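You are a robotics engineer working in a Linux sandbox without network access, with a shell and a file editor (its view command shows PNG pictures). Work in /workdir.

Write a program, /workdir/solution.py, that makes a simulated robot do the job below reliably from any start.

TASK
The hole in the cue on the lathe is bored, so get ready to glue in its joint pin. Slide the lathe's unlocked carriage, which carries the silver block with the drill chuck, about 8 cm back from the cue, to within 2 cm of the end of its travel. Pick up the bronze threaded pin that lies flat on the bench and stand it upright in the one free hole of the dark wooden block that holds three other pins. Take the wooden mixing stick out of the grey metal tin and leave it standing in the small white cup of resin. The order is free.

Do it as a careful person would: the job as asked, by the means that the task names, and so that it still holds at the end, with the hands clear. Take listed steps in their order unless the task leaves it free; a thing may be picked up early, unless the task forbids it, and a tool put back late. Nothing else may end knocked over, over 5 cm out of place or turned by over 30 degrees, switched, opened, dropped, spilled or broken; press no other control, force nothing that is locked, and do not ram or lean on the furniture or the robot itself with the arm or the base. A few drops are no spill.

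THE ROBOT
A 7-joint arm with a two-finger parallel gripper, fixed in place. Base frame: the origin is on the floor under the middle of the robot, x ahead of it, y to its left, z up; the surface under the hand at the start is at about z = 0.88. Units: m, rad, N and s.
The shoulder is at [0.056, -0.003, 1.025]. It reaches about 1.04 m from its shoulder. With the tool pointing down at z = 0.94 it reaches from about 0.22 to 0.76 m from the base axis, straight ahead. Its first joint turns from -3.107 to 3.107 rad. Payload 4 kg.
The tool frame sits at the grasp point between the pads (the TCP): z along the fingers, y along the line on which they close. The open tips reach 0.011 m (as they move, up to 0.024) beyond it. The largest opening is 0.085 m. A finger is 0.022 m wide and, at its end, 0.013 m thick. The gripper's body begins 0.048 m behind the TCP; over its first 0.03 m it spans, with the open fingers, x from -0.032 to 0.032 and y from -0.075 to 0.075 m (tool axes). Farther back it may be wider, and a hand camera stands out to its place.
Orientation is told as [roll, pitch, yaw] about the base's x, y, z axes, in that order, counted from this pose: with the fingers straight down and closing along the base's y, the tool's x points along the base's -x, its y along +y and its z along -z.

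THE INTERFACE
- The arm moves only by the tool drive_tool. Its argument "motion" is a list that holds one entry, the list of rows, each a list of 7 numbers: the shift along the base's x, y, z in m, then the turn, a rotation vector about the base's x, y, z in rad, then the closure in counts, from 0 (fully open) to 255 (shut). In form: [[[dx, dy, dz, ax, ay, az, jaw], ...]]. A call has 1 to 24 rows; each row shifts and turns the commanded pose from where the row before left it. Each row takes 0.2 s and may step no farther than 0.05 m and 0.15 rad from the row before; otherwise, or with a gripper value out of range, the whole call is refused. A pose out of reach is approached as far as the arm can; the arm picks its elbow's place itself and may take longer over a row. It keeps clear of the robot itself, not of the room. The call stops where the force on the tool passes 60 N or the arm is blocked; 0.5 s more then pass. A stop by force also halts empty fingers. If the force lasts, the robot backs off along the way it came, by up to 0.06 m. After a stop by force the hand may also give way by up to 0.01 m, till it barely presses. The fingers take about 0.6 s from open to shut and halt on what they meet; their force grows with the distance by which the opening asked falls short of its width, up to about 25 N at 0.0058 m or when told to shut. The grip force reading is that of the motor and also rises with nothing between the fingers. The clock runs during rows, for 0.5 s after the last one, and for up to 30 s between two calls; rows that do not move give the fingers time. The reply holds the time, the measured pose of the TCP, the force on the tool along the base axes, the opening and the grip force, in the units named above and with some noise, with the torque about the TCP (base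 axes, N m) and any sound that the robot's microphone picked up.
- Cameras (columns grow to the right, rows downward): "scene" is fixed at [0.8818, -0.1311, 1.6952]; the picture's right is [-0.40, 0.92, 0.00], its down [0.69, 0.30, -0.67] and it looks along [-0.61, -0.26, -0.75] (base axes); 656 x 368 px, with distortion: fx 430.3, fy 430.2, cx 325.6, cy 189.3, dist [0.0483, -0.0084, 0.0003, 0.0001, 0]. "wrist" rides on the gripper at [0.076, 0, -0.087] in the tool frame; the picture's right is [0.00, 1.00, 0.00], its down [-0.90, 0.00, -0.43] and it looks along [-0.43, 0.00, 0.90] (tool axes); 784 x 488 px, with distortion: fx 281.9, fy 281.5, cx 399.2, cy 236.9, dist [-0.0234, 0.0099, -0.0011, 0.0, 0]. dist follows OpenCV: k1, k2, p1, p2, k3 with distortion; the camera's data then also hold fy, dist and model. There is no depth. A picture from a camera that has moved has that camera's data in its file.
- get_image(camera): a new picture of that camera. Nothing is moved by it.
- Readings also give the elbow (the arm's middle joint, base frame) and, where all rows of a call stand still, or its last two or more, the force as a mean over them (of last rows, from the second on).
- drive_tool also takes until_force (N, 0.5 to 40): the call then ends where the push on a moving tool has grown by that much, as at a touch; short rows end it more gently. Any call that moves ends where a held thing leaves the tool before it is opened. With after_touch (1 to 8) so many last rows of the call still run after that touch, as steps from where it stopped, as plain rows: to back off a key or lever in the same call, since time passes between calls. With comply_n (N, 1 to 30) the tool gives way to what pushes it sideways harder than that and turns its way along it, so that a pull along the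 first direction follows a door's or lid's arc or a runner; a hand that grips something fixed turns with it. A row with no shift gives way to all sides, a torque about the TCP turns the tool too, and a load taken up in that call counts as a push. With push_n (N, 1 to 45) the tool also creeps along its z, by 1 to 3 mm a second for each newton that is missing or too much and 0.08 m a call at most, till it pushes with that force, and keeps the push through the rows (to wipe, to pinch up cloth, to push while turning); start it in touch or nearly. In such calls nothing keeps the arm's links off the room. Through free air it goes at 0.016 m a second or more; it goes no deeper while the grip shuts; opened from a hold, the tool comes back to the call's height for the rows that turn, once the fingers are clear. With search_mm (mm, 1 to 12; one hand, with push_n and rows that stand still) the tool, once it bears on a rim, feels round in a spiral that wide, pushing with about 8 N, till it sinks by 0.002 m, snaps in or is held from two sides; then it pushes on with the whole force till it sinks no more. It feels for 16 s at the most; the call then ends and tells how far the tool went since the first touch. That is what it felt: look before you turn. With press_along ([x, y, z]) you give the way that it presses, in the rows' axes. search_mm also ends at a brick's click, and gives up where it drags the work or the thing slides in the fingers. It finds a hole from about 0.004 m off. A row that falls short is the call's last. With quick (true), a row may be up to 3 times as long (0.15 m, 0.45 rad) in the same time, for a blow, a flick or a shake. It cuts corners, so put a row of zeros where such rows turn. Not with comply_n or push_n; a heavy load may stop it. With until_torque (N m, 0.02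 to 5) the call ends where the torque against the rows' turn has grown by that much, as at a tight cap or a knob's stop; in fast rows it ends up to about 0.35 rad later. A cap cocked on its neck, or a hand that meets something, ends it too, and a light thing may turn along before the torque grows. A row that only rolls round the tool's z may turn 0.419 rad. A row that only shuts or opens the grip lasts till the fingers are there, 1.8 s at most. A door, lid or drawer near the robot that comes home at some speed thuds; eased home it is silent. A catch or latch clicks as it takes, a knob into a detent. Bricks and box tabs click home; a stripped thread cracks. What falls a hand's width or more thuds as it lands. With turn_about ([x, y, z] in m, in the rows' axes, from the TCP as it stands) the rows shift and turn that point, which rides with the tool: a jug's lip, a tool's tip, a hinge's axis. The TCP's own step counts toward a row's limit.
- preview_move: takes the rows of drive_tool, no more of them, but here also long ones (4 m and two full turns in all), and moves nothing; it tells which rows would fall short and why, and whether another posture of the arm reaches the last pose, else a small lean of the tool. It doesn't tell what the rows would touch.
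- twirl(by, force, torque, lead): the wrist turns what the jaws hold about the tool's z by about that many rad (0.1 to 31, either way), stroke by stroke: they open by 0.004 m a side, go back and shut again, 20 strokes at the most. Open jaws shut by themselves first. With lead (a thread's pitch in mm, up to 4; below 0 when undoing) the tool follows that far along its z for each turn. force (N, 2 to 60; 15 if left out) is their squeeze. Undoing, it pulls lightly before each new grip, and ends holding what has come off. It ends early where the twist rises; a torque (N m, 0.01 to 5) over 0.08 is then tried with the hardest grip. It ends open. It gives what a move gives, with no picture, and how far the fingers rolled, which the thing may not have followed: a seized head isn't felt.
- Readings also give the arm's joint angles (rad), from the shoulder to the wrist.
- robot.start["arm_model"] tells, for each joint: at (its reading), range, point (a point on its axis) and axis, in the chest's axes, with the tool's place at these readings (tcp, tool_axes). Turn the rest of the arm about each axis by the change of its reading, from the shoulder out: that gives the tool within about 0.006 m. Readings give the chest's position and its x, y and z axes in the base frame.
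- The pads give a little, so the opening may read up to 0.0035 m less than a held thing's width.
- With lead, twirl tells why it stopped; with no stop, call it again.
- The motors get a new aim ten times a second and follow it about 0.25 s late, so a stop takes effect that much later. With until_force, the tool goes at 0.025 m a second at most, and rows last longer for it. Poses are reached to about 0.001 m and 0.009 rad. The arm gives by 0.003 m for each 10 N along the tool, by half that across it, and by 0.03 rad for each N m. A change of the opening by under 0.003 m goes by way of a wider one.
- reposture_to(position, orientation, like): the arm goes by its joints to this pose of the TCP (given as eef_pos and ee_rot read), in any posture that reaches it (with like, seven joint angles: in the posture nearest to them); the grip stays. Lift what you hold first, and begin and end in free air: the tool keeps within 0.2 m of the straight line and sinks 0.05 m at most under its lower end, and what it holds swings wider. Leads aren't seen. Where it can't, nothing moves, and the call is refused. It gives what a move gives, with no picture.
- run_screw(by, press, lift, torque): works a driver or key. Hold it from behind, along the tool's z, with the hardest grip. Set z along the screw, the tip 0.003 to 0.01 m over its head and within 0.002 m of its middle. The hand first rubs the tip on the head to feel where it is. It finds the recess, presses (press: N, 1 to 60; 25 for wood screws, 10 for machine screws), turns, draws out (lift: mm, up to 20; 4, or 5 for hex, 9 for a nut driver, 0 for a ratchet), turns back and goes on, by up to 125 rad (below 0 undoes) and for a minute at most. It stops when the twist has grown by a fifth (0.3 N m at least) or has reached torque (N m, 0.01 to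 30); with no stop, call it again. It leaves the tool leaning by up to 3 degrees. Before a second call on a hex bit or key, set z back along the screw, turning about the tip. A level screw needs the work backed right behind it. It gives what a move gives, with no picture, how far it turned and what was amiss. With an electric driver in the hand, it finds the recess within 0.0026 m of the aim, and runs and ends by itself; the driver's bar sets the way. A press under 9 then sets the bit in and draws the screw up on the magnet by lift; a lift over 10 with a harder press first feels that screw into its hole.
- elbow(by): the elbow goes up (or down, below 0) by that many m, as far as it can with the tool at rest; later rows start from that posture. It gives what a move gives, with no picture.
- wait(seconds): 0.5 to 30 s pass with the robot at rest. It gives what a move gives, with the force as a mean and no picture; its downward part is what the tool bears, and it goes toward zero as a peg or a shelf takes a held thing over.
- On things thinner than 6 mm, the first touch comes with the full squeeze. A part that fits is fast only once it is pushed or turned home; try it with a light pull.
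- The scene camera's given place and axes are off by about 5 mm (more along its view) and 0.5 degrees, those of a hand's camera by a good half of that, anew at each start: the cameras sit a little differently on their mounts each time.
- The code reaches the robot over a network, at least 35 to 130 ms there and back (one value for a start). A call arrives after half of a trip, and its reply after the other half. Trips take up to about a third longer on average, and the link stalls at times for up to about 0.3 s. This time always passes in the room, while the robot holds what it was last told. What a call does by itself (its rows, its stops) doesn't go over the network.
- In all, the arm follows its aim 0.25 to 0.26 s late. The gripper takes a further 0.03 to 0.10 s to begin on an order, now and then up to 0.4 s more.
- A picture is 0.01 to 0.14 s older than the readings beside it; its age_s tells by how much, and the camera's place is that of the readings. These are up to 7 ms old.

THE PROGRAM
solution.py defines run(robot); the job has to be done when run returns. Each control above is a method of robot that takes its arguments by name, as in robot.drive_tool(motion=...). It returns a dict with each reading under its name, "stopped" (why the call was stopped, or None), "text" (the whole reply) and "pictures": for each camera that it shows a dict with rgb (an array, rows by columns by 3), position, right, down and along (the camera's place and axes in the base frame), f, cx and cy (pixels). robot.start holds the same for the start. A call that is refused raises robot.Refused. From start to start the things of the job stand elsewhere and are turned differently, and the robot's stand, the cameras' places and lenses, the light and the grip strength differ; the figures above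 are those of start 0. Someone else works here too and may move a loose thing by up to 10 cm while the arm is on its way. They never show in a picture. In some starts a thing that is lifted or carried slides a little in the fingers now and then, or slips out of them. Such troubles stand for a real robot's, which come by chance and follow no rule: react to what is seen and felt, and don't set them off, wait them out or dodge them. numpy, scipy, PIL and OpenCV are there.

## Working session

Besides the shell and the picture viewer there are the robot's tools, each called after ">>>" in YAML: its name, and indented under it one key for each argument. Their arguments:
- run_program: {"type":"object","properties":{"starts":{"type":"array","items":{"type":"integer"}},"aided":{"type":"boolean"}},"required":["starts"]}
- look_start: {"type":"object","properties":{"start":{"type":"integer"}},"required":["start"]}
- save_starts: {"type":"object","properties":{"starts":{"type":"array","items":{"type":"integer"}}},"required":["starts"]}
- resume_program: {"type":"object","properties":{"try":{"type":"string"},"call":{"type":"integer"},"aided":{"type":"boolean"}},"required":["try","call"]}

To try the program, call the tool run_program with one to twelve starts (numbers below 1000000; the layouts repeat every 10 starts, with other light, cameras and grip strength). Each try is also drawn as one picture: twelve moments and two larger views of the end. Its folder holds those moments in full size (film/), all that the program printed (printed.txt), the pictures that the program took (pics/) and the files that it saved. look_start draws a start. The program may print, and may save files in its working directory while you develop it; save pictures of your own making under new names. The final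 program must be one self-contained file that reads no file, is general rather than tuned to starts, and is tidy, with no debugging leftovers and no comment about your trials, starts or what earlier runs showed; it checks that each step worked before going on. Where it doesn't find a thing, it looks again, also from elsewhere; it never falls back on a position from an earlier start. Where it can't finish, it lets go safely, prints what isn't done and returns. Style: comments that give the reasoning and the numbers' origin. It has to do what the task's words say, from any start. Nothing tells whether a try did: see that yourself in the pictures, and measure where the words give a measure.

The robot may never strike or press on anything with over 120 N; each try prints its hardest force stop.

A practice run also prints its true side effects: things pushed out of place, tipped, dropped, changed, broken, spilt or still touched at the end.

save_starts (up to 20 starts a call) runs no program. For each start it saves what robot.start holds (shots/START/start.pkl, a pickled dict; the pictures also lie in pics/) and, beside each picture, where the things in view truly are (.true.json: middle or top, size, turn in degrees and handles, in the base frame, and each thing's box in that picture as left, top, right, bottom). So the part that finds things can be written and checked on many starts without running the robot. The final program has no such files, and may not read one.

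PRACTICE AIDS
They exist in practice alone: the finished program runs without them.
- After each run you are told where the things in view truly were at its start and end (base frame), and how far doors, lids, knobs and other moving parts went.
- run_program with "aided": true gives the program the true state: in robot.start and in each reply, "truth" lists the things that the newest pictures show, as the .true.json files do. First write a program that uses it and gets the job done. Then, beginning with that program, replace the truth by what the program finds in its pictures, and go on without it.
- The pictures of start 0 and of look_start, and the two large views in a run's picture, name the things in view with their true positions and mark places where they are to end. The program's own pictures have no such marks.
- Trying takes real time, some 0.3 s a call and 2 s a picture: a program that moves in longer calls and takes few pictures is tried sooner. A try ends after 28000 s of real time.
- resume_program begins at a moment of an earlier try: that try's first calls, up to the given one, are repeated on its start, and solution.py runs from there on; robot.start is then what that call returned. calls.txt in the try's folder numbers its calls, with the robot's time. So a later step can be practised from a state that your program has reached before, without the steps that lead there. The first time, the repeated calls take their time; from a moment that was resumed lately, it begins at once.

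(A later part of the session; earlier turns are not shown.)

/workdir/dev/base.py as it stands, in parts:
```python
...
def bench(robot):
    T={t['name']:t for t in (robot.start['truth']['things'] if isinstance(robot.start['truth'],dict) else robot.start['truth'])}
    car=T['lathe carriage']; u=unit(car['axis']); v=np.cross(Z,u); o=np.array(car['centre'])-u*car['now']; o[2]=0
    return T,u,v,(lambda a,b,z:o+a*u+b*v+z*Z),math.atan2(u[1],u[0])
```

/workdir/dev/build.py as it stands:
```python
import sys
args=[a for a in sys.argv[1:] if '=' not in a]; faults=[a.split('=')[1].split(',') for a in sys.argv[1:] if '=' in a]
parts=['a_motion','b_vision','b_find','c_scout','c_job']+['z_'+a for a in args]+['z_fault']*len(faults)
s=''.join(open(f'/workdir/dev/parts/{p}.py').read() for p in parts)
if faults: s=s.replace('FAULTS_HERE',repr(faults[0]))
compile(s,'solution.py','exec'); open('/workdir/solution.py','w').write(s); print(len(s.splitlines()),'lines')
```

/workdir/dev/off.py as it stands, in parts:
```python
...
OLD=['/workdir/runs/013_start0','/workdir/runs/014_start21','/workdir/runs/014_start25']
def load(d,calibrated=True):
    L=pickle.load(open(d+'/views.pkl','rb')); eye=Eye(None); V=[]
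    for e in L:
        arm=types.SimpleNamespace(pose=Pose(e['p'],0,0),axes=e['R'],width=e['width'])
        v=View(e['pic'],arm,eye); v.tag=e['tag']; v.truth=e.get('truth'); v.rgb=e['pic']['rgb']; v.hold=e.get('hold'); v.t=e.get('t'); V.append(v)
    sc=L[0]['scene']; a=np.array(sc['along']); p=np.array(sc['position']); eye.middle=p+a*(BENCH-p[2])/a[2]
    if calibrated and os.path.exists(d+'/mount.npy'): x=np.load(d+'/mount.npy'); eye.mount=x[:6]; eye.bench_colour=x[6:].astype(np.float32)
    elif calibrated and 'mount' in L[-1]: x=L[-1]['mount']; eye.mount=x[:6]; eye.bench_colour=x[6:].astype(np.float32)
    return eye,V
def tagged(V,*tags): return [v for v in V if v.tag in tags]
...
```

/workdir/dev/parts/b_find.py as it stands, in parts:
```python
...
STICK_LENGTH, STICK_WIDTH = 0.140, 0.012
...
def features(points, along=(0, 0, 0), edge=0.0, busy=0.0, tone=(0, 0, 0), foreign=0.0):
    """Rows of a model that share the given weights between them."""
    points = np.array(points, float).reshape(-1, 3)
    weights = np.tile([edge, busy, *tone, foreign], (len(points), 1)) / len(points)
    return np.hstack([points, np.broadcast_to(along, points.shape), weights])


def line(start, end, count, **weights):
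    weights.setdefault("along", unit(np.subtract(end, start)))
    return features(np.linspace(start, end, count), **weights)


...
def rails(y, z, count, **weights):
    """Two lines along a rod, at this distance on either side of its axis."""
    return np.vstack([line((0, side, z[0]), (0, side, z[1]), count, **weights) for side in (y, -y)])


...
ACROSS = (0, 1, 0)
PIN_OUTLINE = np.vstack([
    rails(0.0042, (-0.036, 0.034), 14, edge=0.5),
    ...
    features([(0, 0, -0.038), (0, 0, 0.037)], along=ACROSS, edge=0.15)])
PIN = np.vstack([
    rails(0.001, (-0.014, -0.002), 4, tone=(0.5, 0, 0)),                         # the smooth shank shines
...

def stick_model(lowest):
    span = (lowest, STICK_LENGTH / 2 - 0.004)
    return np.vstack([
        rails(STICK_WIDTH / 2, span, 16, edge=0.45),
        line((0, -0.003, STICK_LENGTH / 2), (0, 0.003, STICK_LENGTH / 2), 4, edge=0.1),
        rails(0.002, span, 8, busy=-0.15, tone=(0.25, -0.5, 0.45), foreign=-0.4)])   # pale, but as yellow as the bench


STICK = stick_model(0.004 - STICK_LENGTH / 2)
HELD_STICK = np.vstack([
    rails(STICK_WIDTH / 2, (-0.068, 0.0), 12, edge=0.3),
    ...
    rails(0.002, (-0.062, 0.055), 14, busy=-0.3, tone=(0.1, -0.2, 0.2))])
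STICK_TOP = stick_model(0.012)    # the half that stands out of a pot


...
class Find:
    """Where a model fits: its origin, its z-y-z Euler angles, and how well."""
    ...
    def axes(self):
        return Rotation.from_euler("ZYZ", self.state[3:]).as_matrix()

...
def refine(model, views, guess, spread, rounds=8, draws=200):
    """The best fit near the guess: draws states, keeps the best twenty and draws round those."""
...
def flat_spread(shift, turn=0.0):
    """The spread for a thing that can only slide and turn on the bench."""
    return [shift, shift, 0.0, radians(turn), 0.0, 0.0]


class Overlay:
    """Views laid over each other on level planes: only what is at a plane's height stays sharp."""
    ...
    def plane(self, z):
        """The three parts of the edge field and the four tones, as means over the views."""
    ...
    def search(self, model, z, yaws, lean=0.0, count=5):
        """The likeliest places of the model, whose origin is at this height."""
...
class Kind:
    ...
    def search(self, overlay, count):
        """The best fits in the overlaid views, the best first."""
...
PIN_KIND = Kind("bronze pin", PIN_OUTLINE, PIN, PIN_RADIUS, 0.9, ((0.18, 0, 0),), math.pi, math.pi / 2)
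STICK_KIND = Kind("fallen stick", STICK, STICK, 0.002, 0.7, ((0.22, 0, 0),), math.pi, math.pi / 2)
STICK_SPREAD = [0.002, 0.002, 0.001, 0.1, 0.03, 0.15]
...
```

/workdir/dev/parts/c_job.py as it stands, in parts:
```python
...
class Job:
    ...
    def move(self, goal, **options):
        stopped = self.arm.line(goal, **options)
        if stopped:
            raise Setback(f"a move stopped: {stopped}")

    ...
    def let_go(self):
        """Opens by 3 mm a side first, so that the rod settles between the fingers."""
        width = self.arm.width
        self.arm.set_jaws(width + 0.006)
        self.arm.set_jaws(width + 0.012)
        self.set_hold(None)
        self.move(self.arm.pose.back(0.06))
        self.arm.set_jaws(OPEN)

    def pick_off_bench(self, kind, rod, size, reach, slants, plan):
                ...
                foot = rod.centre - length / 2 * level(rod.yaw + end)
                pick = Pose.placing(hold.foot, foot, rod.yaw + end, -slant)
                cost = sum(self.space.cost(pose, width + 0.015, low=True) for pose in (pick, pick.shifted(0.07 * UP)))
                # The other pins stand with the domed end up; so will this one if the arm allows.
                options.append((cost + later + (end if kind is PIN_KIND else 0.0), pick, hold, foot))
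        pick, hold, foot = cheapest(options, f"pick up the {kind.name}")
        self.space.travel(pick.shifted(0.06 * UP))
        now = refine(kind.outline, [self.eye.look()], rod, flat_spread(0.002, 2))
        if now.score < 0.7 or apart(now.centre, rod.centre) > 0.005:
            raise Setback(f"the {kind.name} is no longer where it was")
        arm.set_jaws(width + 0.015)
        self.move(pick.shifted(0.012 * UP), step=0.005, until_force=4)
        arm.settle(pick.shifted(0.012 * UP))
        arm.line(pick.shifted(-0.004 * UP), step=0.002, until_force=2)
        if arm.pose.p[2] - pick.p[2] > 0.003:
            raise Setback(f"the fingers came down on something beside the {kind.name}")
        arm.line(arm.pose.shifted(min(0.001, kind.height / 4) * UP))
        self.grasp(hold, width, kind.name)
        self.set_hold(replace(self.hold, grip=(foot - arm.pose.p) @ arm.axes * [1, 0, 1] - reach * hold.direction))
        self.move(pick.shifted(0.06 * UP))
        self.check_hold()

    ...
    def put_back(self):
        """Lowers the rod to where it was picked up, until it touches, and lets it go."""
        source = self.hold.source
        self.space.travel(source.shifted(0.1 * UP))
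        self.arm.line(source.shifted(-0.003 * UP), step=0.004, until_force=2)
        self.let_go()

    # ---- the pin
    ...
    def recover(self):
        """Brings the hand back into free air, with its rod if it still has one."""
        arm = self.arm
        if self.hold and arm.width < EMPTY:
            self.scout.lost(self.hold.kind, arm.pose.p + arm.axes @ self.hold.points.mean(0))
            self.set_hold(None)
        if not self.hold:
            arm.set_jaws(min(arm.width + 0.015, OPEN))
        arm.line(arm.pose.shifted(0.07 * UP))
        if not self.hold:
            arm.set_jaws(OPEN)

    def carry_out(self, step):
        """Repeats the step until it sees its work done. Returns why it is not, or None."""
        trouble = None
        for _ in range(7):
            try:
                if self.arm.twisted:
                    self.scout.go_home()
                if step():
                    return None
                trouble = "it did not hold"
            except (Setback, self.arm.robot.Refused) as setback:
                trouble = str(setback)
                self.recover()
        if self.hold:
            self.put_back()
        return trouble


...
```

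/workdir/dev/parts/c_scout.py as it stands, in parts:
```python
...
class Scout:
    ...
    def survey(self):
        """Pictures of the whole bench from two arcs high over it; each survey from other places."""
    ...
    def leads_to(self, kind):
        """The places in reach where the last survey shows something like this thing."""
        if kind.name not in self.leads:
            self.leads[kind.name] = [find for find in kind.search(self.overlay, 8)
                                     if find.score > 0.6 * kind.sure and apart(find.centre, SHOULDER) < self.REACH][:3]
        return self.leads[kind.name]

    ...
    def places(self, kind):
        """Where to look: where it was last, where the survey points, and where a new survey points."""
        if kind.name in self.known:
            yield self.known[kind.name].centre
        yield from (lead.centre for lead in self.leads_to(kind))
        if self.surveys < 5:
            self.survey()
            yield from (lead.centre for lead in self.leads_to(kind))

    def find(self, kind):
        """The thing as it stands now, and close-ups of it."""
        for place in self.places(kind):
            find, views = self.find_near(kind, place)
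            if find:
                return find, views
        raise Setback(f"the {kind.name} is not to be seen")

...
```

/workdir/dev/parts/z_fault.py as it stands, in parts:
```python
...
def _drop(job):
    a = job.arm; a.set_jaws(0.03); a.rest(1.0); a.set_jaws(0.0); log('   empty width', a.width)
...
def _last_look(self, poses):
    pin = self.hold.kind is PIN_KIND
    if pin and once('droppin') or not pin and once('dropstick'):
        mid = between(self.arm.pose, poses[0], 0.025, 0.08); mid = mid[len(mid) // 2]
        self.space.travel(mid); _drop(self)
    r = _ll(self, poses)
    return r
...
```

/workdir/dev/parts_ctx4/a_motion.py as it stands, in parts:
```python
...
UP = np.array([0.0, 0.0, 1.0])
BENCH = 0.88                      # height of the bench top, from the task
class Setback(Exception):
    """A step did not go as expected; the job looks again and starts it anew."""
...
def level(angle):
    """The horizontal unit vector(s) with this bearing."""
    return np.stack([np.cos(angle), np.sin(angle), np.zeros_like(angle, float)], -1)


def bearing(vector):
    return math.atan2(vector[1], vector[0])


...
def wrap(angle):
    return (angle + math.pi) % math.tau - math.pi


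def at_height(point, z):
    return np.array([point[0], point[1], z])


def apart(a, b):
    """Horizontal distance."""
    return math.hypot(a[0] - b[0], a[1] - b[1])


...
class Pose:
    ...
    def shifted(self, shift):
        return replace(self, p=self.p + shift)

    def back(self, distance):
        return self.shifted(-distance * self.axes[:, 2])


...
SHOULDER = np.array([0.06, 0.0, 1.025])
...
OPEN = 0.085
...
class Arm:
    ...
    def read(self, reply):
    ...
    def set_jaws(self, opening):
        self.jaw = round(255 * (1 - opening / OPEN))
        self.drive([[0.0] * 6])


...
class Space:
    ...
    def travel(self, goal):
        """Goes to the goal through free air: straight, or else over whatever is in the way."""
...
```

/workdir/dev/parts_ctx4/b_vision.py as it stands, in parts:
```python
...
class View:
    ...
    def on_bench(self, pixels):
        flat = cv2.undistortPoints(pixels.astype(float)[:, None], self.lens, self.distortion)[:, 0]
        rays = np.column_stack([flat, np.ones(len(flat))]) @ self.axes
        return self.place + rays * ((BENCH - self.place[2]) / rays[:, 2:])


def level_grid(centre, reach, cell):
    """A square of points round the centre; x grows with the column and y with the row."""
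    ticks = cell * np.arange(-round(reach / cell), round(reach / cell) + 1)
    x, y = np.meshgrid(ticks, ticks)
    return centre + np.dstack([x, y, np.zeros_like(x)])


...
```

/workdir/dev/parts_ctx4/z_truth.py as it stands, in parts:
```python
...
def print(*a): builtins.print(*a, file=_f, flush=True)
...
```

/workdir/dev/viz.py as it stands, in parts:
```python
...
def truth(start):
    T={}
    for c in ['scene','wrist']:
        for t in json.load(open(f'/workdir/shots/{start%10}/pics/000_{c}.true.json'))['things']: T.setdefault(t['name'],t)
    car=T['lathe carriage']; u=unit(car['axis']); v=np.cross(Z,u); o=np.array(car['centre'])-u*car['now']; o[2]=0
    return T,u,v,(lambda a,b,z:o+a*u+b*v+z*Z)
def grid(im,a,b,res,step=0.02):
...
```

View /workdir/dev/m1.png

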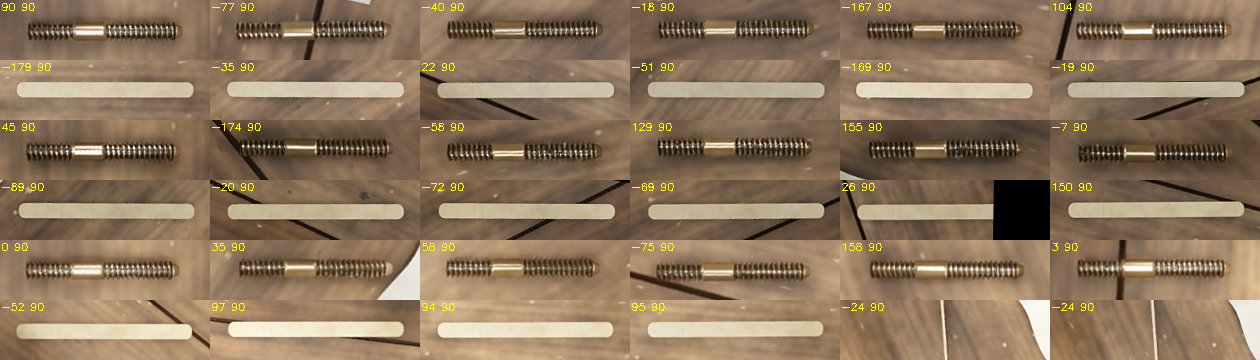

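```bash
cd /workdir; cat > dev/t27.py <<'EOF'
"""fit the wide-search outlines by hard-negative mining"""
import sys; sys.path.insert(0,'dev')
from off import *
from scipy.optimize import minimize
which=sys.argv[1]; kind,name=(PIN_KIND,'bronze joint pin') if which=='pin' else (STICK_KIND,'wooden mixing stick'); Z=BENCH+kind.height
def cases():
    for d in sorted(glob.glob('runs/023_*')+glob.glob('runs/022_*')+(glob.glob('runs/021_*') if which=='pin' else [])):
        eye,V=load(d); n=0
        def tr(v):
            t=v.truth.get(name)
            return Find(at_height(t['centre'],Z),radians(t['yaw']-90),math.pi/2) if t and t['centre'][2]<Z+0.002 else None
        for v in tagged(V,which):
            t=tr(v); c=v.on_bench(np.array([[399.,170]]))[0]
            if t and apart(t.centre,c)>0.1: t=None if apart(t.centre,c)>0.25 else 0
            if t==0 or (t is None and (n:=n+1)>6): continue
            yield d[-3:],'c',Overlay([v],c,0.13),t
        S=tagged(V,'survey')
        for i in range(0,min(len(S),36 if '023' in d else 9),9):
            if '021' in d and d[-1] not in '1368': continue
            yield d[-3:],'S',Overlay(S[i:i+9],SHOULDER+0.42*level(bearing(eye.middle)),0.5),tr(S[i+8])
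C=list(cases())
for c in C: c[2].plane(Z); c[2].views=None
pickle.dump([(a,b,o.grid[0,0],np.dstack(o.plane(Z)).astype(np.float16),t and t.state) for a,b,o,t in C],open(f'dev/cases_{which}.pkl','wb')); print(len(C))
EOF
python dev/t27.py pin & python dev/t27.py stick; wait
cat > dev/t28.py <<'EOF'
import sys; sys.path.insert(0,'dev')
from off import *
from scipy.optimize import minimize
which=sys.argv[1]; kind=PIN_KIND if which=='pin' else STICK_KIND; Z=BENCH+kind.height
C=[]
for a,b,g0,P,t in pickle.load(open(f'dev/cases_{which}.pkl','rb')):
    o=Overlay([],g0,0.0); n=len(P); o.grid=level_grid(g0+0.001*(n-1)*np.array([1,1,0]),0.001*(n-1),0.002); o.planes={round(Z,3):cv2.split(P.astype(np.float32))}; C.append((a,b,o,P,t))
if which=='pin':
    G={'axis':line((0,0,-0.035),(0,0,0.035),10),'flank':rails(0.004,(-0.035,0.035),10),'side':rails(0.012,(-0.036,0.036),7),'beyond':np.vstack([rails(0.003,(0.046,0.056),2),rails(0.003,(-0.056,-0.046),2)]),'end':features([(0,0,-0.038),(0,0,0.038)],along=(0,0,1))}
else:
    G={'axis':rails(0.001,(-0.064,0.064),8),'flank':rails(0.006,(-0.064,0.064),12),'side':rails(0.012,(-0.064,0.064),8),'beyond':np.vstack([line((0,0,0.076),(0,0,0.084),2),line((0,0,-0.084),(0,0,-0.076),2)]),'end':features([(0,0,-0.07),(0,0,0.07)],along=(0,0,1)),'tip':features([(0,0,-0.064),(0,0,0.064)],along=(0,0,1))}
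CH=['edge','busy','bright','red','yellow','foreign']
def feats(o,P,c,yaw):
    ax=Find(np.zeros(3),yaw,math.pi/2).axes; r=[]; c0=np.round((c[:2]-o.grid[0,0,:2])/0.002)
    for g in G.values():
        ij=(c0+np.round((g[:,:3]@ax.T)[:,:2]/0.002)).astype(int); v=P[ij[:,1],ij[:,0]].astype(float).mean(0)
        r+=[v[0]*math.cos(2*yaw)+v[1]*math.sin(2*yaw),*v[2:]]
    return r
def model(w): return np.vstack([np.hstack([g[:,:6],np.tile(w[6*i:6*i+6]/len(g),(len(g),1))]) for i,g in enumerate(G.values())])
Y=np.arange(0,math.pi,radians(7.5)); NEG=[]; POS=[]
for a,b,o,P,t in C:
    if t is not None: POS.append(feats(o,P,t[:3],round(t[3]/radians(7.5))*radians(7.5)))
def evaluate(m):
    R={'c':[],'S':[]}
    for a,b,o,P,t in C:
        F=o.search(m,Z,Y,math.pi/2,10); near=[t is not None and apart(f.centre,t[:3])<0.008 for f in F]
        NEG.extend(feats(o,P,f.centre,f.yaw) for f in F if t is None or apart(f.centre,t[:3])>0.012)
        if t is not None: R[b].append(near.index(True) if any(near) else 'X')
    print('  ranks close',''.join(map(str,R['c'])),'survey',''.join(map(str,R['S'])))
evaluate(kind.outline)
if len(sys.argv)>2: evaluate(eval(sys.argv[2])); sys.exit()
for it in range(4):
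    X=np.vstack([POS,NEG]); y=np.r_[np.ones(len(POS)),-np.ones(len(NEG))]; wt=np.where(y>0,1/len(POS),3/len(NEG))
    def loss(w):
        z=y*(X@w[:-1]+w[-1]); s=np.sqrt(w[:-1]**2+1e-4); g=-wt*y/(1+np.exp(z))
        return wt@np.logaddexp(0,-z)+0.001*s.sum()+0.0002*w[:-1]@w[:-1],np.r_[X.T@g+0.001*w[:-1]/s+0.0004*w[:-1],g.sum()]
    w=minimize(loss,np.zeros(X.shape[1]+1),jac=True,method='L-BFGS-B').x[:-1]; w=np.round(w/np.abs(w).max()*20)/20; evaluate(model(w))
print(CH); [print(k,w[6*i:6*i+6]) for i,k in enumerate(G)]; print('pos',np.percentile(np.array(POS)@w,[0,10,50]),'neg',np.percentile(np.array(NEG)@w,[90,99,100]))
EOF
(python dev/t28.py pin > dev/o1.txt &  python dev/t28.py stick > dev/o2.txt; wait); cat dev/o1.txt dev/o2.txt
```

```text
Still running in the background as job /tmp/bash_jobs.1000/d0863c16bc04 (pid 4963).bash:  4967 Killed                     python dev/t27.py stick
```

```bash
cd /workdir; kill -- -$(cat /tmp/bash_jobs.1000/d0863c16bc04/pid); free -m | head -2; python - <<'EOF'
s=open('dev/t27.py').read()
a=s.index("C=list(cases())")
s=s[:a]+'''C=[(a,b,o.grid[0,0].copy(),np.dstack(o.plane(Z)).astype(np.float16),t and t.state) for a,b,o,t in cases()]
pickle.dump(C,open(f'dev/cases_{which}.pkl','wb')); print(len(C))
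'''
s=s.replace("        eye,V=load(d); n=0\n","        V=S=v=None; eye,V=load(d,tags=(which,'survey')); n=0\n")
open('dev/t27.py','w').write(s)
s=open('dev/off.py').read()
s=s.replace("def load(d,calibrated=True):","def load(d,calibrated=True,tags=None):").replace("    for e in L:\n","    for e in L:\n        if tags and e['tag'] not in tags: continue\n")
open('dev/off.py','w').write(s)
EOF
time python dev/t27.py pin; time python dev/t27.py stick
```

```text
               total        used        free      shared  buff/cache   available
Mem:            3987        1621        2194          13         390        2365
77
62
real	1m7.113s
user	1m4.675s
sys	0m2.368s

real	0m47.407s
user	0m46.418s
sys	0m1.822s
```

```bash
cd /workdir; export OMP_NUM_THREADS=1; (timeout 550 python -u dev/t28.py pin > dev/o1.txt 2>&1 & timeout 550 python -u dev/t28.py stick > dev/o2.txt 2>&1; wait); cat dev/o1.txt dev/o2.txt
```

```text
python3.13: can't open file '/workdir/dev/t28.py': [Errno 2] No such file or directory
python3.13: can't open file '/workdir/dev/t28.py': [Errno 2] No such file or directory
```

```bash
cd /workdir; cat > dev/t28.py <<'EOF'
import sys; sys.path.insert(0,'dev')
from off import *
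from scipy.optimize import minimize
which=sys.argv[1]; kind=PIN_KIND if which=='pin' else STICK_KIND; Z=BENCH+kind.height
C=pickle.load(open(f'dev/cases_{which}.pkl','rb'))
def ov(g0,P):
    o=Overlay([],g0,0.0); n=len(P); o.grid=level_grid(g0+0.001*(n-1)*np.array([1,1,0]),0.001*(n-1),0.002); o.planes={round(Z,3):cv2.split(P.astype(np.float32))}; return o
if which=='pin':
    G={'axis':line((0,0,-0.035),(0,0,0.035),10),'flank':rails(0.004,(-0.035,0.035),10),'side':rails(0.012,(-0.036,0.036),7),'beyond':np.vstack([rails(0.003,(0.046,0.056),2),rails(0.003,(-0.056,-0.046),2)]),'end':features([(0,0,-0.038),(0,0,0.038)],along=(0,0,1))}
else:
    G={'axis':rails(0.001,(-0.064,0.064),8),'flank':rails(0.006,(-0.064,0.064),12),'side':rails(0.012,(-0.064,0.064),8),'beyond':np.vstack([line((0,0,0.076),(0,0,0.084),2),line((0,0,-0.084),(0,0,-0.076),2)]),'end':features([(0,0,-0.07),(0,0,0.07)],along=(0,0,1)),'tip':features([(0,0,-0.064),(0,0,0.064)],along=(0,0,1))}
CH=['edge','busy','bright','red','yellow','foreign']
def feats(g0,P,c,yaw):
    ax=Find(np.zeros(3),yaw,math.pi/2).axes; r=[]; c0=np.round((c[:2]-g0[:2])/0.002)
    for g in G.values():
        ij=(c0+np.round((g[:,:3]@ax.T)[:,:2]/0.002)).astype(int); v=P[ij[:,1],ij[:,0]].astype(float).mean(0)
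        r+=[v[0]*math.cos(2*yaw)+v[1]*math.sin(2*yaw),*v[2:]]
    return r
def model(w): return np.vstack([np.hstack([g[:,:6],np.tile(w[6*i:6*i+6]/len(g),(len(g),1))]) for i,g in enumerate(G.values())])
Y=np.arange(0,math.pi,radians(7.5)); NEG=[]; POS=[]
for a,b,g0,P,t in C:
    if t is not None: POS.append(feats(g0,P,t[:3],round(t[3]/radians(7.5))*radians(7.5)))
def evaluate(m):
    R={'c':[],'S':[]}
    for a,b,g0,P,t in C:
        F=ov(g0,P).search(m,Z,Y,math.pi/2,10); near=[t is not None and apart(f.centre,t[:3])<0.008 for f in F]
        NEG.extend(feats(g0,P,f.centre,f.yaw) for f in F if t is None or apart(f.centre,t[:3])>0.012)
        if t is not None: R[b].append(near.index(True) if any(near) else 'X')
    print('  ranks close',''.join(map(str,R['c'])),'survey',''.join(map(str,R['S'])))
evaluate(kind.outline)
if len(sys.argv)>2: sys.exit()
for it in range(4):
    X=np.vstack([POS,NEG]); y=np.r_[np.ones(len(POS)),-np.ones(len(NEG))]; wt=np.where(y>0,1/len(POS),3/len(NEG))
    def loss(w):
        z=y*(X@w[:-1]+w[-1]); s=np.sqrt(w[:-1]**2+1e-4); g=-wt*y/(1+np.exp(z))
        return wt@np.logaddexp(0,-z)+0.002*s.sum()+0.0001*w[:-1]@w[:-1],np.r_[X.T@g+0.002*w[:-1]/s+0.0002*w[:-1],g.sum()]
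    w=minimize(loss,np.zeros(X.shape[1]+1),jac=True,method='L-BFGS-B').x[:-1]; w=np.round(w/np.abs(w).max()*10)/10; evaluate(model(w))
print(CH); [print(k,w[6*i:6*i+6]) for i,k in enumerate(G)]; print('pos',np.percentile(np.array(POS)@w,[0,10,50]),'neg',np.percentile(np.array(NEG)@w,[90,99,100]))
EOF
export OMP_NUM_THREADS=1; (timeout 550 python -u dev/t28.py pin > dev/o1.txt 2>&1 & timeout 550 python -u dev/t28.py stick > dev/o2.txt 2>&1; wait); cat dev/o1.txt dev/o2.txt
```

```text
  ranks close 0000000000XX002200XX4X0000XX428XXXXX000004XX0211 survey 21004102X008X400X0
  ranks close 2273522106340600000000014300000000000001009X00XX survey XXXXXXXXXXXXXXXXXX
  ranks close 000000000000000000000000000000000000000000000000 survey 000000000000000000
  ranks close 000000000000000000000000000000000000000000000000 survey 000000000000000000
  ranks close 000000000000000000000000000000000000000000000000 survey 000000000000000000
['edge', 'busy', 'bright', 'red', 'yellow', 'foreign']
axis [-0.1  0.1  0.  -1.   0.5  0. ]
flank [ 0.5  0.1 -0.5  0.3  0.4 -0.1]
side [ 0.1 -0.2  0.3  0.1 -0.5 -0.8]
beyond [-0.1 -0.2  0.   0.1 -0.2 -0.4]
end [-0.4  0.2 -0.   0.1  0.3 -0.2]
pos [0.416 0.496 0.634] neg [0.322 0.415 0.513]
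  ranks close 00000000000000000000000000000000 survey 00000000
  ranks close 00000000000000000000000000000000 survey 00320001
  ranks close 00000000000000000000000000000000 survey 00000000
  ranks close 00000000000000000000000000000000 survey 00000000
  ranks close 00000000000000000000000000000000 survey 00000000
['edge', 'busy', 'bright', 'red', 'yellow', 'foreign']
axis [ 0.4 -0.   0.8 -0.6  0.  -0. ]
flank [ 1.  0.  0. -0.  0. -0.]
side [ 0.  -0.  -0.5  0.5  0.  -1. ]
beyond [-0.2 -0.2 -0.3  0.2  0.  -0.5]
end [-1.   0.  -0.   0.   0.3 -0.3]
tip [ 0.4  0.   0.1 -0.4  0.  -0. ]
pos [1.074 1.36  1.618] neg [0.682 0.812 0.963]
```

```bash
cd /workdir; python - <<'EOF'
p='/workdir/dev/parts/b_find.py'; s=open(p).read()
a=s.index("PIN_OUTLINE = np.vstack(["); b=s.index("PIN = np.vstack([")
s=s[:a]+'''# The weights of the next two were fitted to pictures of rods that lie at random on the bench.
PIN_OUTLINE = np.vstack([
    line((0, 0, -0.035), (0, 0, 0.035), 10, busy=0.1, tone=(0, -1.0, 0.5)),
    rails(0.004, (-0.035, 0.035), 10, edge=0.25, tone=(-0.25, 0.15, 0.2)),
    rails(0.012, (-0.036, 0.036), 7, busy=-0.1, tone=(0.15, 0.05, -0.25), foreign=-0.4),
    features([(0, y, z) for y in (-0.003, 0.003) for z in (-0.056, -0.046, 0.046, 0.056)],
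             busy=-0.2, tone=(0, 0.1, -0.2), foreign=-0.4),
    features([(0, 0, -0.038), (0, 0, 0.038)], along=ACROSS, edge=0.4, busy=0.2, tone=(0, 0.1, 0.3), foreign=-0.2)])
STICK = np.vstack([
    line((0, 0, -0.064), (0, 0, 0.064), 12, tone=(0.45, -0.5, 0)),
    rails(STICK_WIDTH / 2, (-0.064, 0.064), 12, edge=0.35),
    rails(0.012, (-0.064, 0.064), 8, tone=(-0.12, 0.12, 0), foreign=-0.25),
    features([(0, 0, z) for z in (-0.084, -0.076, 0.076, 0.084)], busy=-0.1, tone=(-0.15, 0.1, 0), foreign=-0.25),
    features([(0, 0, -0.07), (0, 0, 0.07)], along=ACROSS, edge=0.5)])
'''+s[b:]
a=s.index("\n\ndef stick_model(lowest):"); b=s.index("HELD_STICK = ")
s=s[:a]+s[b:]
s=s.replace('''STICK_TOP = stick_model(0.012)    # the half that stands out of a pot
''','''STICK_TOP = np.vstack([           # the half that stands out of a pot
    rails(STICK_WIDTH / 2, (0.012, 0.066), 16, edge=0.45),
    line((0, -0.003, STICK_LENGTH / 2), (0, 0.003, STICK_LENGTH / 2), 4, edge=0.1),
    rails(0.002, (0.012, 0.066), 8, busy=-0.15, tone=(0.25, -0.5, 0.45), foreign=-0.4)])   # pale, but as yellow as the bench
''')
open(p,'w').write(s)
EOF
cat > dev/t29.py <<'EOF'
import sys; sys.path.insert(0,'dev')
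from off import *
which=sys.argv[1]; kind,name=(PIN_KIND,'bronze joint pin') if which=='pin' else (STICK_KIND,'wooden mixing stick'); Z=BENCH+kind.height
R={k:[] for k in ('true','false','err','Strue','Sfalse','pre_o','pre_m','pre_false_o','pre_false_m','pre_err')}
for d in sorted(glob.glob('runs/023_*')+glob.glob('runs/022_*')+(glob.glob('runs/021_*') if which=='pin' else [])):
    V=S=v=None; eye,V=load(d,tags=(which,'pre'+which,'survey')); n=0
    def tr(v):
        t=v.truth.get(name)
        return Find(at_height(t['centre'],Z),radians(t['yaw']-90),math.pi/2) if t and t['centre'][2]<Z+0.002 else None
    def note(F,t,p):
        for f in F:
            if t and apart(f.centre,t.centre)<0.008: 
                R[p+'true'].append(f.score); e=(f.centre-t.centre)@t.axes*1000
                if not p: R['err'].append([abs(e[2]),abs(e[1]),abs(math.degrees(wrap(f.yaw-t.yaw) if which=='pin' else wrap(2*(f.yaw-t.yaw))/2))])
                break
        else:
            if t: R[p+'true'].append(0)
        R[p+'false'].append(max(f.score for f in F if not t or apart(f.centre,t.centre)>0.03))
    for v in tagged(V,which):
        t=tr(v); c=v.on_bench(np.array([[399.,170]]))[0]
        if t and apart(t.centre,c)>0.1: t=None if apart(t.centre,c)>0.25 else 0
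        if t==0 or (t is None and (n:=n+1)>12): continue
        note(kind.search(Overlay([v],c,0.13),4),t,'')
    for v in tagged(V,'pre'+which):
        t=tr(v)
        if t:
            for k,m in (('o',kind.outline),('m',kind.model)):
                f=refine(m,[v],t,flat_spread(0.002,2)); R['pre_'+k].append(f.score)
                if k=='m': R['pre_err'].append(np.abs((f.centre-t.centre)@t.axes*1000)[[2,1]])
                R['pre_false_'+k].append(max(refine(m,[v],replace(t,centre=t.centre+s*t.axes[:,1]),flat_spread(0.002,2)).score for s in (-0.025,0.025)))
    S=tagged(V,'survey')
    if '023' in d:
        for i in range(0,36,9): note(kind.search(Overlay(S[i:i+9],SHOULDER+0.42*level(bearing(eye.middle)),0.66),8),tr(S[i+8]),'S')
for k,x in R.items(): print(which,k,len(x),np.percentile(x,[0,10,50,90,100],axis=0).T.round(2).tolist())
EOF
export OMP_NUM_THREADS=1; timeout 280 python -u dev/t29.py pin;  timeout 280 python -u dev/t29.py stick
```

```text
pin true 48 [1.05, 1.12, 1.32, 1.49, 1.58]
pin false 65 [0.15, 0.27, 0.51, 0.82, 1.1]
pin err 48 [[0.02, 0.28, 0.75, 1.83, 2.57], [0.06, 0.16, 0.58, 1.17, 2.35], [0.01, 0.09, 0.66, 1.43, 2.19]]
pin Strue 12 [0.41, 0.63, 0.82, 0.92, 0.93]
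pin Sfalse 12 [0.16, 0.18, 0.36, 0.55, 0.55]
pin pre_o 28 [1.32, 1.38, 1.72, 1.87, 2.1]
pin pre_m 28 [0.62, 0.69, 0.95, 1.21, 1.5]
pin pre_false_o 28 [-0.0, 0.03, 0.09, 0.21, 0.33]
pin pre_false_m 28 [-0.14, -0.03, 0.07, 0.15, 0.62]
pin pre_err 28 [[0.25, 0.74, 3.14, 4.78, 7.0], [0.0, 0.02, 0.23, 0.73, 1.54]]Traceback (most recent call last):
  File "/workdir/dev/t29.py", line 23, in <module>
    note(kind.search(Overlay([v],c,0.13),4),t,'')
    ~~~~^^^^^^^^^^^^^^^^^^^^^^^^^^^^^^^^^^^^^^^^^
  File "/workdir/dev/t29.py", line 18, in note
    R[p+'false'].append(max(f.score for f in F if not t or apart(f.centre,t.centre)>0.03))
                        ~~~^^^^^^^^^^^^^^^^^^^^^^^^^^^^^^^^^^^^^^^^^^^^^^^^^^^^^^^^^^^^^^
ValueError: max() iterable argument is empty
```

```bash
cd /workdir; sed -i "s/R\[p+'false'\].append(max(f.score for f in F if not t or apart(f.centre,t.centre)>0.03))/R[p+'false'].append(max([0]+[f.score for f in F if not t or apart(f.centre,t.centre)>(0.03 if which=='pin' else 0.08)]))/; s/if k=='m': R\['pre_err'\]/if k=='o': R['pre_err']/" dev/t29.py
export OMP_NUM_THREADS=1; timeout 280 python -u dev/t29.py pin | grep pre_err;  timeout 280 python -u dev/t29.py stick; grep -B3 "missed" runs/023_start6*/log.txt runs/023_start70/log.txt | cut -d: -f2- | sed 's/^runs[^ ]*//' | cut -c1-150 | grep -v moved | head -16
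```

```text
pin pre_err 28 [[0.39, 0.7, 1.37, 2.83, 5.19], [0.0, 0.11, 0.26, 0.8, 1.36]]
stick true 32 [1.38, 1.41, 1.5, 1.62, 1.7]
stick false 49 [0.0, 0.0, 0.52, 0.77, 1.0]
stick err 32 [[0.04, 0.09, 0.62, 1.13, 1.31], [0.02, 0.25, 0.61, 1.26, 1.69], [0.06, 0.11, 0.26, 0.47, 0.65]]
stick Strue 8 [1.22, 1.27, 1.4, 1.53, 1.55]
stick Sfalse 12 [0.63, 0.64, 0.69, 0.79, 0.83]
stick pre_o 16 [1.44, 1.45, 1.52, 1.64, 1.65]
stick pre_m 16 [1.44, 1.45, 1.52, 1.64, 1.65]
stick pre_false_o 16 [0.09, 0.1, 0.14, 0.26, 0.3]
stick pre_false_m 16 [0.09, 0.1, 0.14, 0.26, 0.3]
stick pre_err 16 [[0.01, 0.1, 0.83, 1.5, 1.69], [0.0, 0.09, 0.26, 0.74, 0.86]]
     grasp bronze pin 0.0092 angle 60 tilt -30
 the  short [ 0.1 -0.5 -3.7] w 0.0278 F [ 0.7 -0.3  0. ]
SETBACK the fingers missed the fallen stick t 831.6 w 0.0 p [ 0.36  -0.062  0.905]
--
     grasp bronze pin 0.009 angle 60 tilt -30
 the  short [-0.9 -0.4 -3.9] w 0.0276 F [-0.1  0.4  0. ]
SETBACK the fingers missed the fallen stick t 473.2 w 0.0 p [ 0.083 -0.376  0.907]
--
 the  short [ 0.1  0.2 -0.6] w 0.0094 F [1.3 0.2 0.1]
 the  short [-0.7 -0.7 -3.7] w 0.0277 F [-0.2  1.3  1.3]
SETBACK the fingers missed the fallen stick t 440.8 w 0.0 p [-0.159 -0.434  0.907]
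--
     grasp bronze pin 0.0096 angle 60 tilt -30
 the  short [ 0.1  0.1 -3.9] w 0.0269 F [0.3 0.5 0.1]
SETBACK the fingers missed the fallen stick t 660.5 w 0.0 p [-0.178 -0.511  0.906]
--
```

```bash
cd /workdir; python - <<'EOF'
p='/workdir/dev/parts/b_find.py'; s=open(p).read()
s=s.replace('STICK, STICK, 0.002, 0.7,','STICK, STICK, 0.002, 1.15,')
open(p,'w').write(s)
p='/workdir/dev/parts/c_scout.py'; s=open(p).read()
s=s.replace("if find.score > 0.6 * kind.sure and","if find.score > 0.4 * kind.sure and")
s=s.replace('''        if self.surveys < 5:
            self.survey()
            yield from (lead.centre for lead in self.leads_to(kind))
''','''        self.survey()
        yield from (lead.centre for lead in self.leads_to(kind))
''')
open(p,'w').write(s)
p='/workdir/dev/parts/c_job.py'; s=open(p).read()
s=s.replace('''        if now.score < 0.7 or apart(now.centre, rod.centre) > 0.005:
''','''        _, aside, along = np.abs((now.centre - rod.centre) @ rod.axes)
        if now.score < 0.8 or aside > 0.003 or along > 0.008:     # it scores over 1.3, bare bench under 0.4
''')
s=s.replace('''        arm.line(arm.pose.shifted(min(0.001, kind.height / 4) * UP))
''','''        if kind is PIN_KIND:                  # the stick is so thin that the fingers have to brush the bench
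            arm.line(arm.pose.shifted(0.001 * UP))
''')
s=s.replace('''        self.move(self.arm.pose.back(0.06))
        self.arm.set_jaws(OPEN)''','''        self.arm.line(self.arm.pose.back(0.06))
        self.arm.set_jaws(OPEN)''')
s=s.replace('''        source = self.hold.source
        self.space.travel(source.shifted(0.1 * UP))
        self.arm.line(source.shifted(-0.003 * UP), step=0.004, until_force=2)
        self.let_go()
''','''        arm, source = self.arm, self.hold.source
        try:
            self.space.travel(source.shifted(0.1 * UP))
        except Setback:                       # then it is set down where the hand is
            source = replace(arm.pose, p=at_height(arm.pose.p, BENCH))
        arm.line(source.shifted(-0.003 * UP), step=0.004, until_force=2)
        self.let_go()
''')
s=s.replace('''        arm.line(arm.pose.shifted(0.07 * UP))
        if not self.hold:
''','''        if arm.pose.p[2] < BENCH + 0.25:
            arm.line(arm.pose.shifted(0.07 * UP))
        if not self.hold:
''')
s=s.replace("for _ in range(7):","for _ in range(8):")
open(p,'w').write(s)
p='/workdir/dev/parts/z_fault.py'; s=open(p).read()
s=s.replace("mid = mid[len(mid) // 2]\n        self.space.travel(mid); _drop(self)","mid = mid[int(len(mid) * np.random.uniform(0, 0.6))]\n        self.space.travel(mid); _drop(self); raise Setback('the held thing left the tool')")
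open(p,'w').write(s)
EOF
python dev/build.py log f=droppin,offset,dropstick
```

```text
1414 lines
```

>>> run_program:
  starts: [54,56,58]
  aided: true

```text
start 54: the program ran to its end; ended at 558 s after 308 calls; force stops 0; side effects: none; picture: runs/024_start54/film.png
truly, at the start (base frame, m): lathe carriage middle [0.768, 0.177, 0.966], slid to 0.08 (shut 0.0, open 0.11); bronze joint pin middle [0.267, -0.281, 0.885], turned 45.0 degrees; free hole of the pin block top [0.424, -0.156, 0.887], turned -45.0 degrees; wooden mixing stick middle [0.645, -0.249, 0.953], turned 45.0 degrees; mixing cup middle [0.356, -0.334, 0.905], turned -175.0 degrees; steel joint pin middle [0.387, -0.193, 0.926], turned -45.0 degrees; brass joint pin middle [0.405, -0.174, 0.926], turned -45.0 degrees; steel joint pin middle [0.368, -0.211, 0.926], turned -45.0 degrees; drilled pin block middle [0.396, -0.184, 0.894], turned -45.0 degrees; cork sanding block middle [0.502, -0.332, 0.893], turned 30.0 degrees; felt buffing pad middle [0.403, -0.417, 0.902], turned -45.0 degrees; tin of mixing sticks middle [0.629, -0.233, 0.915], turned -45.0 degrees; clamp jaw middle [0.69, 0.093, 1.02], turned to -0.3 degrees (shut -25.0, open 20.0); spring clamp middle [0.69, 0.093, 0.995], turned -118.0 degrees
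truly, at the end (base frame, m): lathe carriage middle [0.712, 0.121, 0.966], slid to 0.0007 (shut 0.0, open 0.11); bronze joint pin middle [0.424, -0.156, 0.926], turned -31.0 degrees; free hole of the pin block top [0.424, -0.156, 0.887], turned -45.0 degrees; wooden mixing stick middle [0.613, -0.335, 0.881], turned 49.0 degrees; mixing cup middle [0.356, -0.334, 0.905], turned -175.0 degrees; tin of mixing sticks middle [0.629, -0.233, 0.915], turned -45.0 degrees; cork sanding block middle [0.502, -0.332, 0.893], turned 30.0 degrees; brass joint pin middle [0.405, -0.175, 0.926], turned -45.0 degrees; steel joint pin middle [0.387, -0.193, 0.926], turned -45.0 degrees; felt buffing pad middle [0.403, -0.417, 0.902], turned -45.0 degrees; steel joint pin middle [0.368, -0.211, 0.926], turned -45.0 degrees; drilled pin block middle [0.396, -0.184, 0.894], turned -45.0 degrees; yellow polishing cloth middle [0.851, -0.275, 0.967]; chest catch middle [0.869, -0.303, 1.131], turned to 0.0 degrees (shut 0.0, open 80.0); clamp jaw middle [0.696, -0.019, 1.012], turned to -0.9 degrees (shut -23.0, open 20.0); spring clamp middle [0.696, -0.02, 0.992], turned -112.0 degrees
truly, parts that move: lathe carriage slides from 0 (shut) to 110 (open) mm: 80 at the start, 0 to 80 on the way, 0.7 at the end; clamp jaw turns from -25 (shut) to 20 (open) degrees: -0.3 at the start, -0.3 to -0.3 on the way, -0.3 at the end; clamp jaw turns from -25 (shut) to 20 (open) degrees: -0.3 at the start, -0.3 to -0.2 on the way, -0.2 at the end; clamp jaw turns from -23 (shut) to 20 (open) degrees: -0.9 at the start, -0.9 to -0.9 on the way, -0.9 at the end; readout zero button slides from 0 (shut) to 2 (open) mm: -0 at the start, -0 to -0 on the way, -0 at the end; readout on-off button slides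 from 0 (shut) to 2 (open) mm: -0 at the start, -0 to -0 on the way, -0 at the end; readout unit button slides from 0 (shut) to 2 (open) mm: -0 at the start, -0 to -0 on the way, -0 at the end; three-wing lock knob turns from 0 (shut) to 120 (open) degrees: 0 at the start, 0 to 0 on the way, 0 at the end
setback: the held thing left the tool
Done: the pin in its hole.
Done: the carriage slid back.
setback: the held thing left the tool
setback: there is no room to pick up the fallen stick
setback: there is no room to pick up the fallen stick
setback: there is no room to pick up the fallen stick
setback: there is no room to pick up the fallen stick
setback: there is no room to pick up the fallen stick
setback: there is no room to pick up the fallen stick
setback: there is no room to pick up the fallen stick
Not done: the stick in the resin (there is no room to pick up the fallen stick).

start 56: the program ran to its end; ended at 816 s after 443 calls; force stops 0; side effects: none; picture: runs/024_start56/film.png
truly, at the start (base frame, m): lathe carriage middle [0.469, 0.718, 0.966], slid to 0.08 (shut 0.0, open 0.11); bronze joint pin middle [0.438, 0.04, 0.885], turned 90.0 degrees; free hole of the pin block top [0.46, 0.239, 0.887], turned 0.0 degrees; wooden mixing stick middle [0.682, 0.33, 0.953], turned 90.0 degrees; mixing cup middle [0.332, 0.009, 0.905], turned 0.0 degrees; brass joint pin middle [0.46, 0.213, 0.926], turned 0.0 degrees; steel joint pin middle [0.46, 0.187, 0.926], turned 0.0 degrees; steel joint pin middle [0.46, 0.161, 0.926], turned 0.0 degrees; drilled pin block middle [0.46, 0.2, 0.894], turned 0.0 degrees; clamp jaw middle [0.472, 0.604, 1.02], turned to -0.3 degrees (shut -25.0, open 20.0); spring clamp middle [0.472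, 0.604, 0.995], turned -73.0 degrees; readout on-off button middle [0.442, 0.625, 1.017], slid to -0.0 (shut 0.0, open 0.002); readout unit button middle [0.451, 0.625, 1.017], slid to -0.0 (shut 0.0, open 0.002); readout zero button middle [0.46, 0.625, 1.017], slid to -0.0 (shut 0.0, open 0.002); tin of mixing sticks middle [0.66, 0.33, 0.915], turned 0.0 degrees; cork sanding block middle [0.64, 0.17, 0.893], turned 75.0 degrees
truly, at the end (base frame, m): lathe carriage middle [0.469, 0.639, 0.966], slid to 0.0007 (shut 0.0, open 0.11); bronze joint pin middle [0.473, 0.192, 0.913], turned 65.0 degrees; free hole of the pin block top [0.46, 0.239, 0.887], turned 0.0 degrees; wooden mixing stick middle [0.339, 0.035, 0.94], turned 165.0 degrees; mixing cup middle [0.331, 0.007, 0.905], turned 0.0 degrees; steel joint pin middle [0.46, 0.161, 0.926], turned 0.0 degrees; steel joint pin middle [0.46, 0.187, 0.926], turned 0.0 degrees; brass joint pin middle [0.461, 0.214, 0.926], turned 0.0 degrees; drilled pin block middle [0.46, 0.2, 0.894], turned 0.0 degrees; felt buffing pad middle [0.63, 0.04, 0.902], turned 0.0 degrees; cork sanding block middle [0.64, 0.17, 0.893], turned 75.0 degrees; paper towel middle [0.702, -0.211, 0.886]
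truly, parts that move: lathe carriage slides from 0 (shut) to 110 (open) mm: 80 at the start, 0.1 to 80 on the way, 0.7 at the end; clamp jaw turns from -25 (shut) to 20 (open) degrees: -0.3 at the start, -0.3 to -0.3 on the way, -0.3 at the end; readout on-off button slides from 0 (shut) to 2 (open) mm: -0 at the start, -0 to -0 on the way, -0 at the end; readout unit button slides from 0 (shut) to 2 (open) mm: -0 at the start, -0 to -0 on the way, -0 at the end; readout zero button slides from 0 (shut) to 2 (open) mm: -0 at the start, -0 to -0 on the way, -0 at the end; clamp jaw turns from -25 (shut) to 20 (open) degrees: -0.3 at the start, -0.3 to -0.2 on the way, -0.2 at the end; clamp jaw turns from -23 (shut) to 20 (open) degrees: -0.9 at the start, -0.9 to -0.9 on the way, -0.9 at the end; three-wing lock knob turns from 0 (shut) to 120 (open) degrees: 0 at the start, 0 to 0 on the way, 0 at the end
setback: the held thing left the tool
setback: a move stopped: out of reach
setback: the bronze pin is not to be seen
setback: the bronze pin is not to be seen
setback: a move stopped: out of reach
setback: the bronze pin is not to be seen
setback: the bronze pin is not to be seen
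setback: a move stopped: out of reach
Not done: the pin in its hole (a move stopped: out of reach).
Done: the carriage slid back.
setback: the held thing left the tool
Done: the stick in the resin.

start 58: the program ran to its end; ended at 493 s after 302 calls; force stops 0; side effects: none; picture: runs/024_start58/film.png
truly, at the start (base frame, m): lathe carriage middle [0.419, 0.568, 0.966], slid to 0.08 (shut 0.0, open 0.11); bronze joint pin middle [0.388, -0.11, 0.885], turned 90.0 degrees; free hole of the pin block top [0.41, 0.089, 0.887], turned 0.0 degrees; wooden mixing stick middle [0.632, 0.18, 0.953], turned 90.0 degrees; mixing cup middle [0.306, -0.005, 0.905], turned -140.0 degrees; steel joint pin middle [0.41, 0.011, 0.926], turned 0.0 degrees; steel joint pin middle [0.41, 0.037, 0.926], turned 0.0 degrees; brass joint pin middle [0.41, 0.063, 0.926], turned 0.0 degrees; drilled pin block middle [0.41, 0.05, 0.894], turned 0.0 degrees; felt buffing pad middle [0.58, -0.11, 0.902], turned 0.0 degrees; cork sanding block middle [0.59, 0.02, 0.893], turned 75.0 degrees; wax tin lid middle [0.69, -0.21, 0.905], turned 0.0 degrees
truly, at the end (base frame, m): lathe carriage middle [0.419, 0.488, 0.966], slid to 0.0003 (shut 0.0, open 0.11); bronze joint pin middle [0.41, 0.09, 0.926], turned 6.0 degrees; free hole of the pin block top [0.41, 0.089, 0.887], turned 0.0 degrees; wooden mixing stick middle [0.312, 0.023, 0.94], turned 166.0 degrees; mixing cup middle [0.305, -0.006, 0.905], turned -140.0 degrees; steel joint pin middle [0.41, 0.011, 0.926], turned 0.0 degrees; steel joint pin middle [0.41, 0.037, 0.926], turned 0.0 degrees; brass joint pin middle [0.41, 0.063, 0.926], turned 0.0 degrees; drilled pin block middle [0.41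, 0.05, 0.894], turned 0.0 degrees; felt buffing pad middle [0.58, -0.11, 0.902], turned 0.0 degrees; cork sanding block middle [0.59, 0.02, 0.893], turned 75.0 degrees
truly, parts that move: lathe carriage slides from 0 (shut) to 110 (open) mm: 80 at the start, 0 to 80 on the way, 0.3 at the end; clamp jaw turns from -25 (shut) to 20 (open) degrees: -0.3 at the start, -0.3 to -0.2 on the way, -0.2 at the end; clamp jaw turns from -23 (shut) to 20 (open) degrees: -0.9 at the start, -0.9 to -0.9 on the way, -0.9 at the end; chest catch turns from 0 (shut) to 80 (open) degrees: 0 at the start, 0 to 0 on the way, 0 at the end; readout on-off button slides from 0 (shut) to 2 (open) mm: -0 at the start, -0 to -0 on the way, -0 at the end; readout unit button slides from 0 (shut) to 2 (open) mm: -0 at the start, -0 to -0 on the way, -0 at the end; readout zero button slides from 0 (shut) to 2 (open) mm: -0 at the start, -0 to -0 on the way, -0 at the end; three-wing lock knob turns from 0 (shut) to 120 (open) degrees: 0 at the start, 0 to 0 on the way, 0 at the end
setback: the held thing left the tool
Done: the pin in its hole.
Done: the carriage slid back.
setback: the held thing left the tool
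Done: the stick in the resin.
```

```bash
cd /workdir
for d in runs/024_start*; do echo "== $d  taps: $(awk '/insert_pin check/{f=1;next} /pin block c/{f=0} f&&/stop/' $d/log.txt | wc -l)";  grep -E "grasp|in hand|held\]|plan|moved.*(bronze|mixing)" $d/log.txt | sed 's/foot along.across.y//; s/centre//; s/  */ /g; s/wooden mixing //; s/bronze joint //' | uniq | cut -c1-110 | head -22 | tr '\n' ';'; echo; done; grep -B3 -m2 "SETBACK a move stopped: out" runs/024_start56/log.txt | cut -c1-140
```

```text
== runs/024_start54  taps: 3
 plan pick up the bronze pin 1.13; grasp bronze pin 0.0091 angle 60 tilt -30; [moved] rack pin [0.267, -0.281, 0.885] 45.0 -> [0.317, -0.239, 0.885] 37.0 90 ; plan pick up the bronze pin 1.7; grasp bronze pin 0.009 angle 55 tilt -35; [held] insert_pin -0.1 1.7 0.1 turn -2.1; [held] insert_pin -0.2 1.7 0.2 turn -2.1; #21 in hand 0.97 0.9 2.0 -0.6 turn -2.6; [moved] rack pin [0.437, -0.082, 0.979] -31.0 -> [0.424, -0.156, 0.926] -31.0 0 ; grasp stick 0.0121 angle 55 tilt 44; [moved] cup stick [0.645, -0.249, 0.953] 45.0 -> [0.613, -0.335, 0.881] 49.0 90 ; plan pick up the fallen stick 101.5; plan pick up the fallen stick 101.49; plan pick up the fallen stick 101.54; plan pick up the fallen stick 101.49; plan pick up the fallen stick 101.51; plan pick up the fallen stick 101.53;
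== runs/024_start56  taps: 0
 grasp bronze pin 0.009 angle 60 tilt -30; [moved] rack pin [0.438, 0.04, 0.885] 90.0 -> [0.473, 0.192, 0.913] 65.0 90 ; grasp stick 0.0121 angle 55 tilt 44; [moved] cup stick [0.682, 0.33, 0.953] 90.0 -> [0.546, 0.123, 0.881] -13.0 90 ; grasp fallen stick 0.0119 angle 75 tilt -15; [held] place_stick -45.8 66.7 -1.2 turn -69.8; [held] place_stick -46.4 66.7 0.1 turn -70.4; #115 in hand 0.81 -0.0 0.2 -0.7 turn -0.1; [moved] cup stick [0.3, -0.114, 1.025] 165.0 -> [0.339, 0.035, 0.94] 165.0 142 ;
== runs/024_start58  taps: 16
 grasp bronze pin 0.0091 angle 60 tilt -30; [moved] rack pin [0.388, -0.11, 0.885] 90.0 -> [0.383, -0.058, 0.885] 83.0 90 ; plan pick up the bronze pin 2.28; grasp bronze pin 0.0096 angle 50 tilt -40; [held] insert_pin -0.1 -0.1 -0.3 turn -0.1; [held] insert_pin 0.4 -0.2 -0.5 turn -0.1; #21 in hand 1.17 -0.4 0.0 0.3 turn -0.0; [moved] rack pin [0.372, 0.158, 0.979] 4.0 -> [0.41, 0.09, 0.926] 6.0 0 ; grasp stick 0.0119 angle 55 tilt 43; [moved] cup stick [0.632, 0.18, 0.953] 90.0 -> [0.513, 0.036, 0.881] 140.0 90 ; grasp fallen stick 0.0117 angle 75 tilt -15; [held] place_stick 0.3 0.7 0.4 turn 0.1; [held] place_stick -0.5 1.0 -0.1 turn -0.1; #41 in hand 0.78 -0.0 0.4 0.0 turn -0.2; [moved] cup stick [0.273, -0.126, 1.025] 165.0 -> [0.312, 0.023, 0.94] 166.0 38 ;
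  #17 pin block c 0.92 0.38 0.38 [0.46 0.2 ] 90
  #18 bronze pin c 0.84 0.70 0.62 [0.479 0.19 ] -25
     stop  out of reach short [ 34.7 114.   33.3] w 0.0851 F [ 0.1  0.1 -0.2]
SETBACK a move stopped: out of reach t 186.0 w 0.0851 p [-0.006  0.415  1.227]
--
  #54 bronze pin c 0.80 0.75 0.55 [0.479 0.19 ] -26
  #55 bronze pin c 0.59 0.48 0.38 [ 0.607 -0.352] 91
     stop  out of reach short [ 32.  113.3  38.4] w 0.0852 F [ 0.   1.2 -0.8]
SETBACK a move stopped: out of reach t 419.9 w 0.0852 p [-0.003  0.416  1.222]
```

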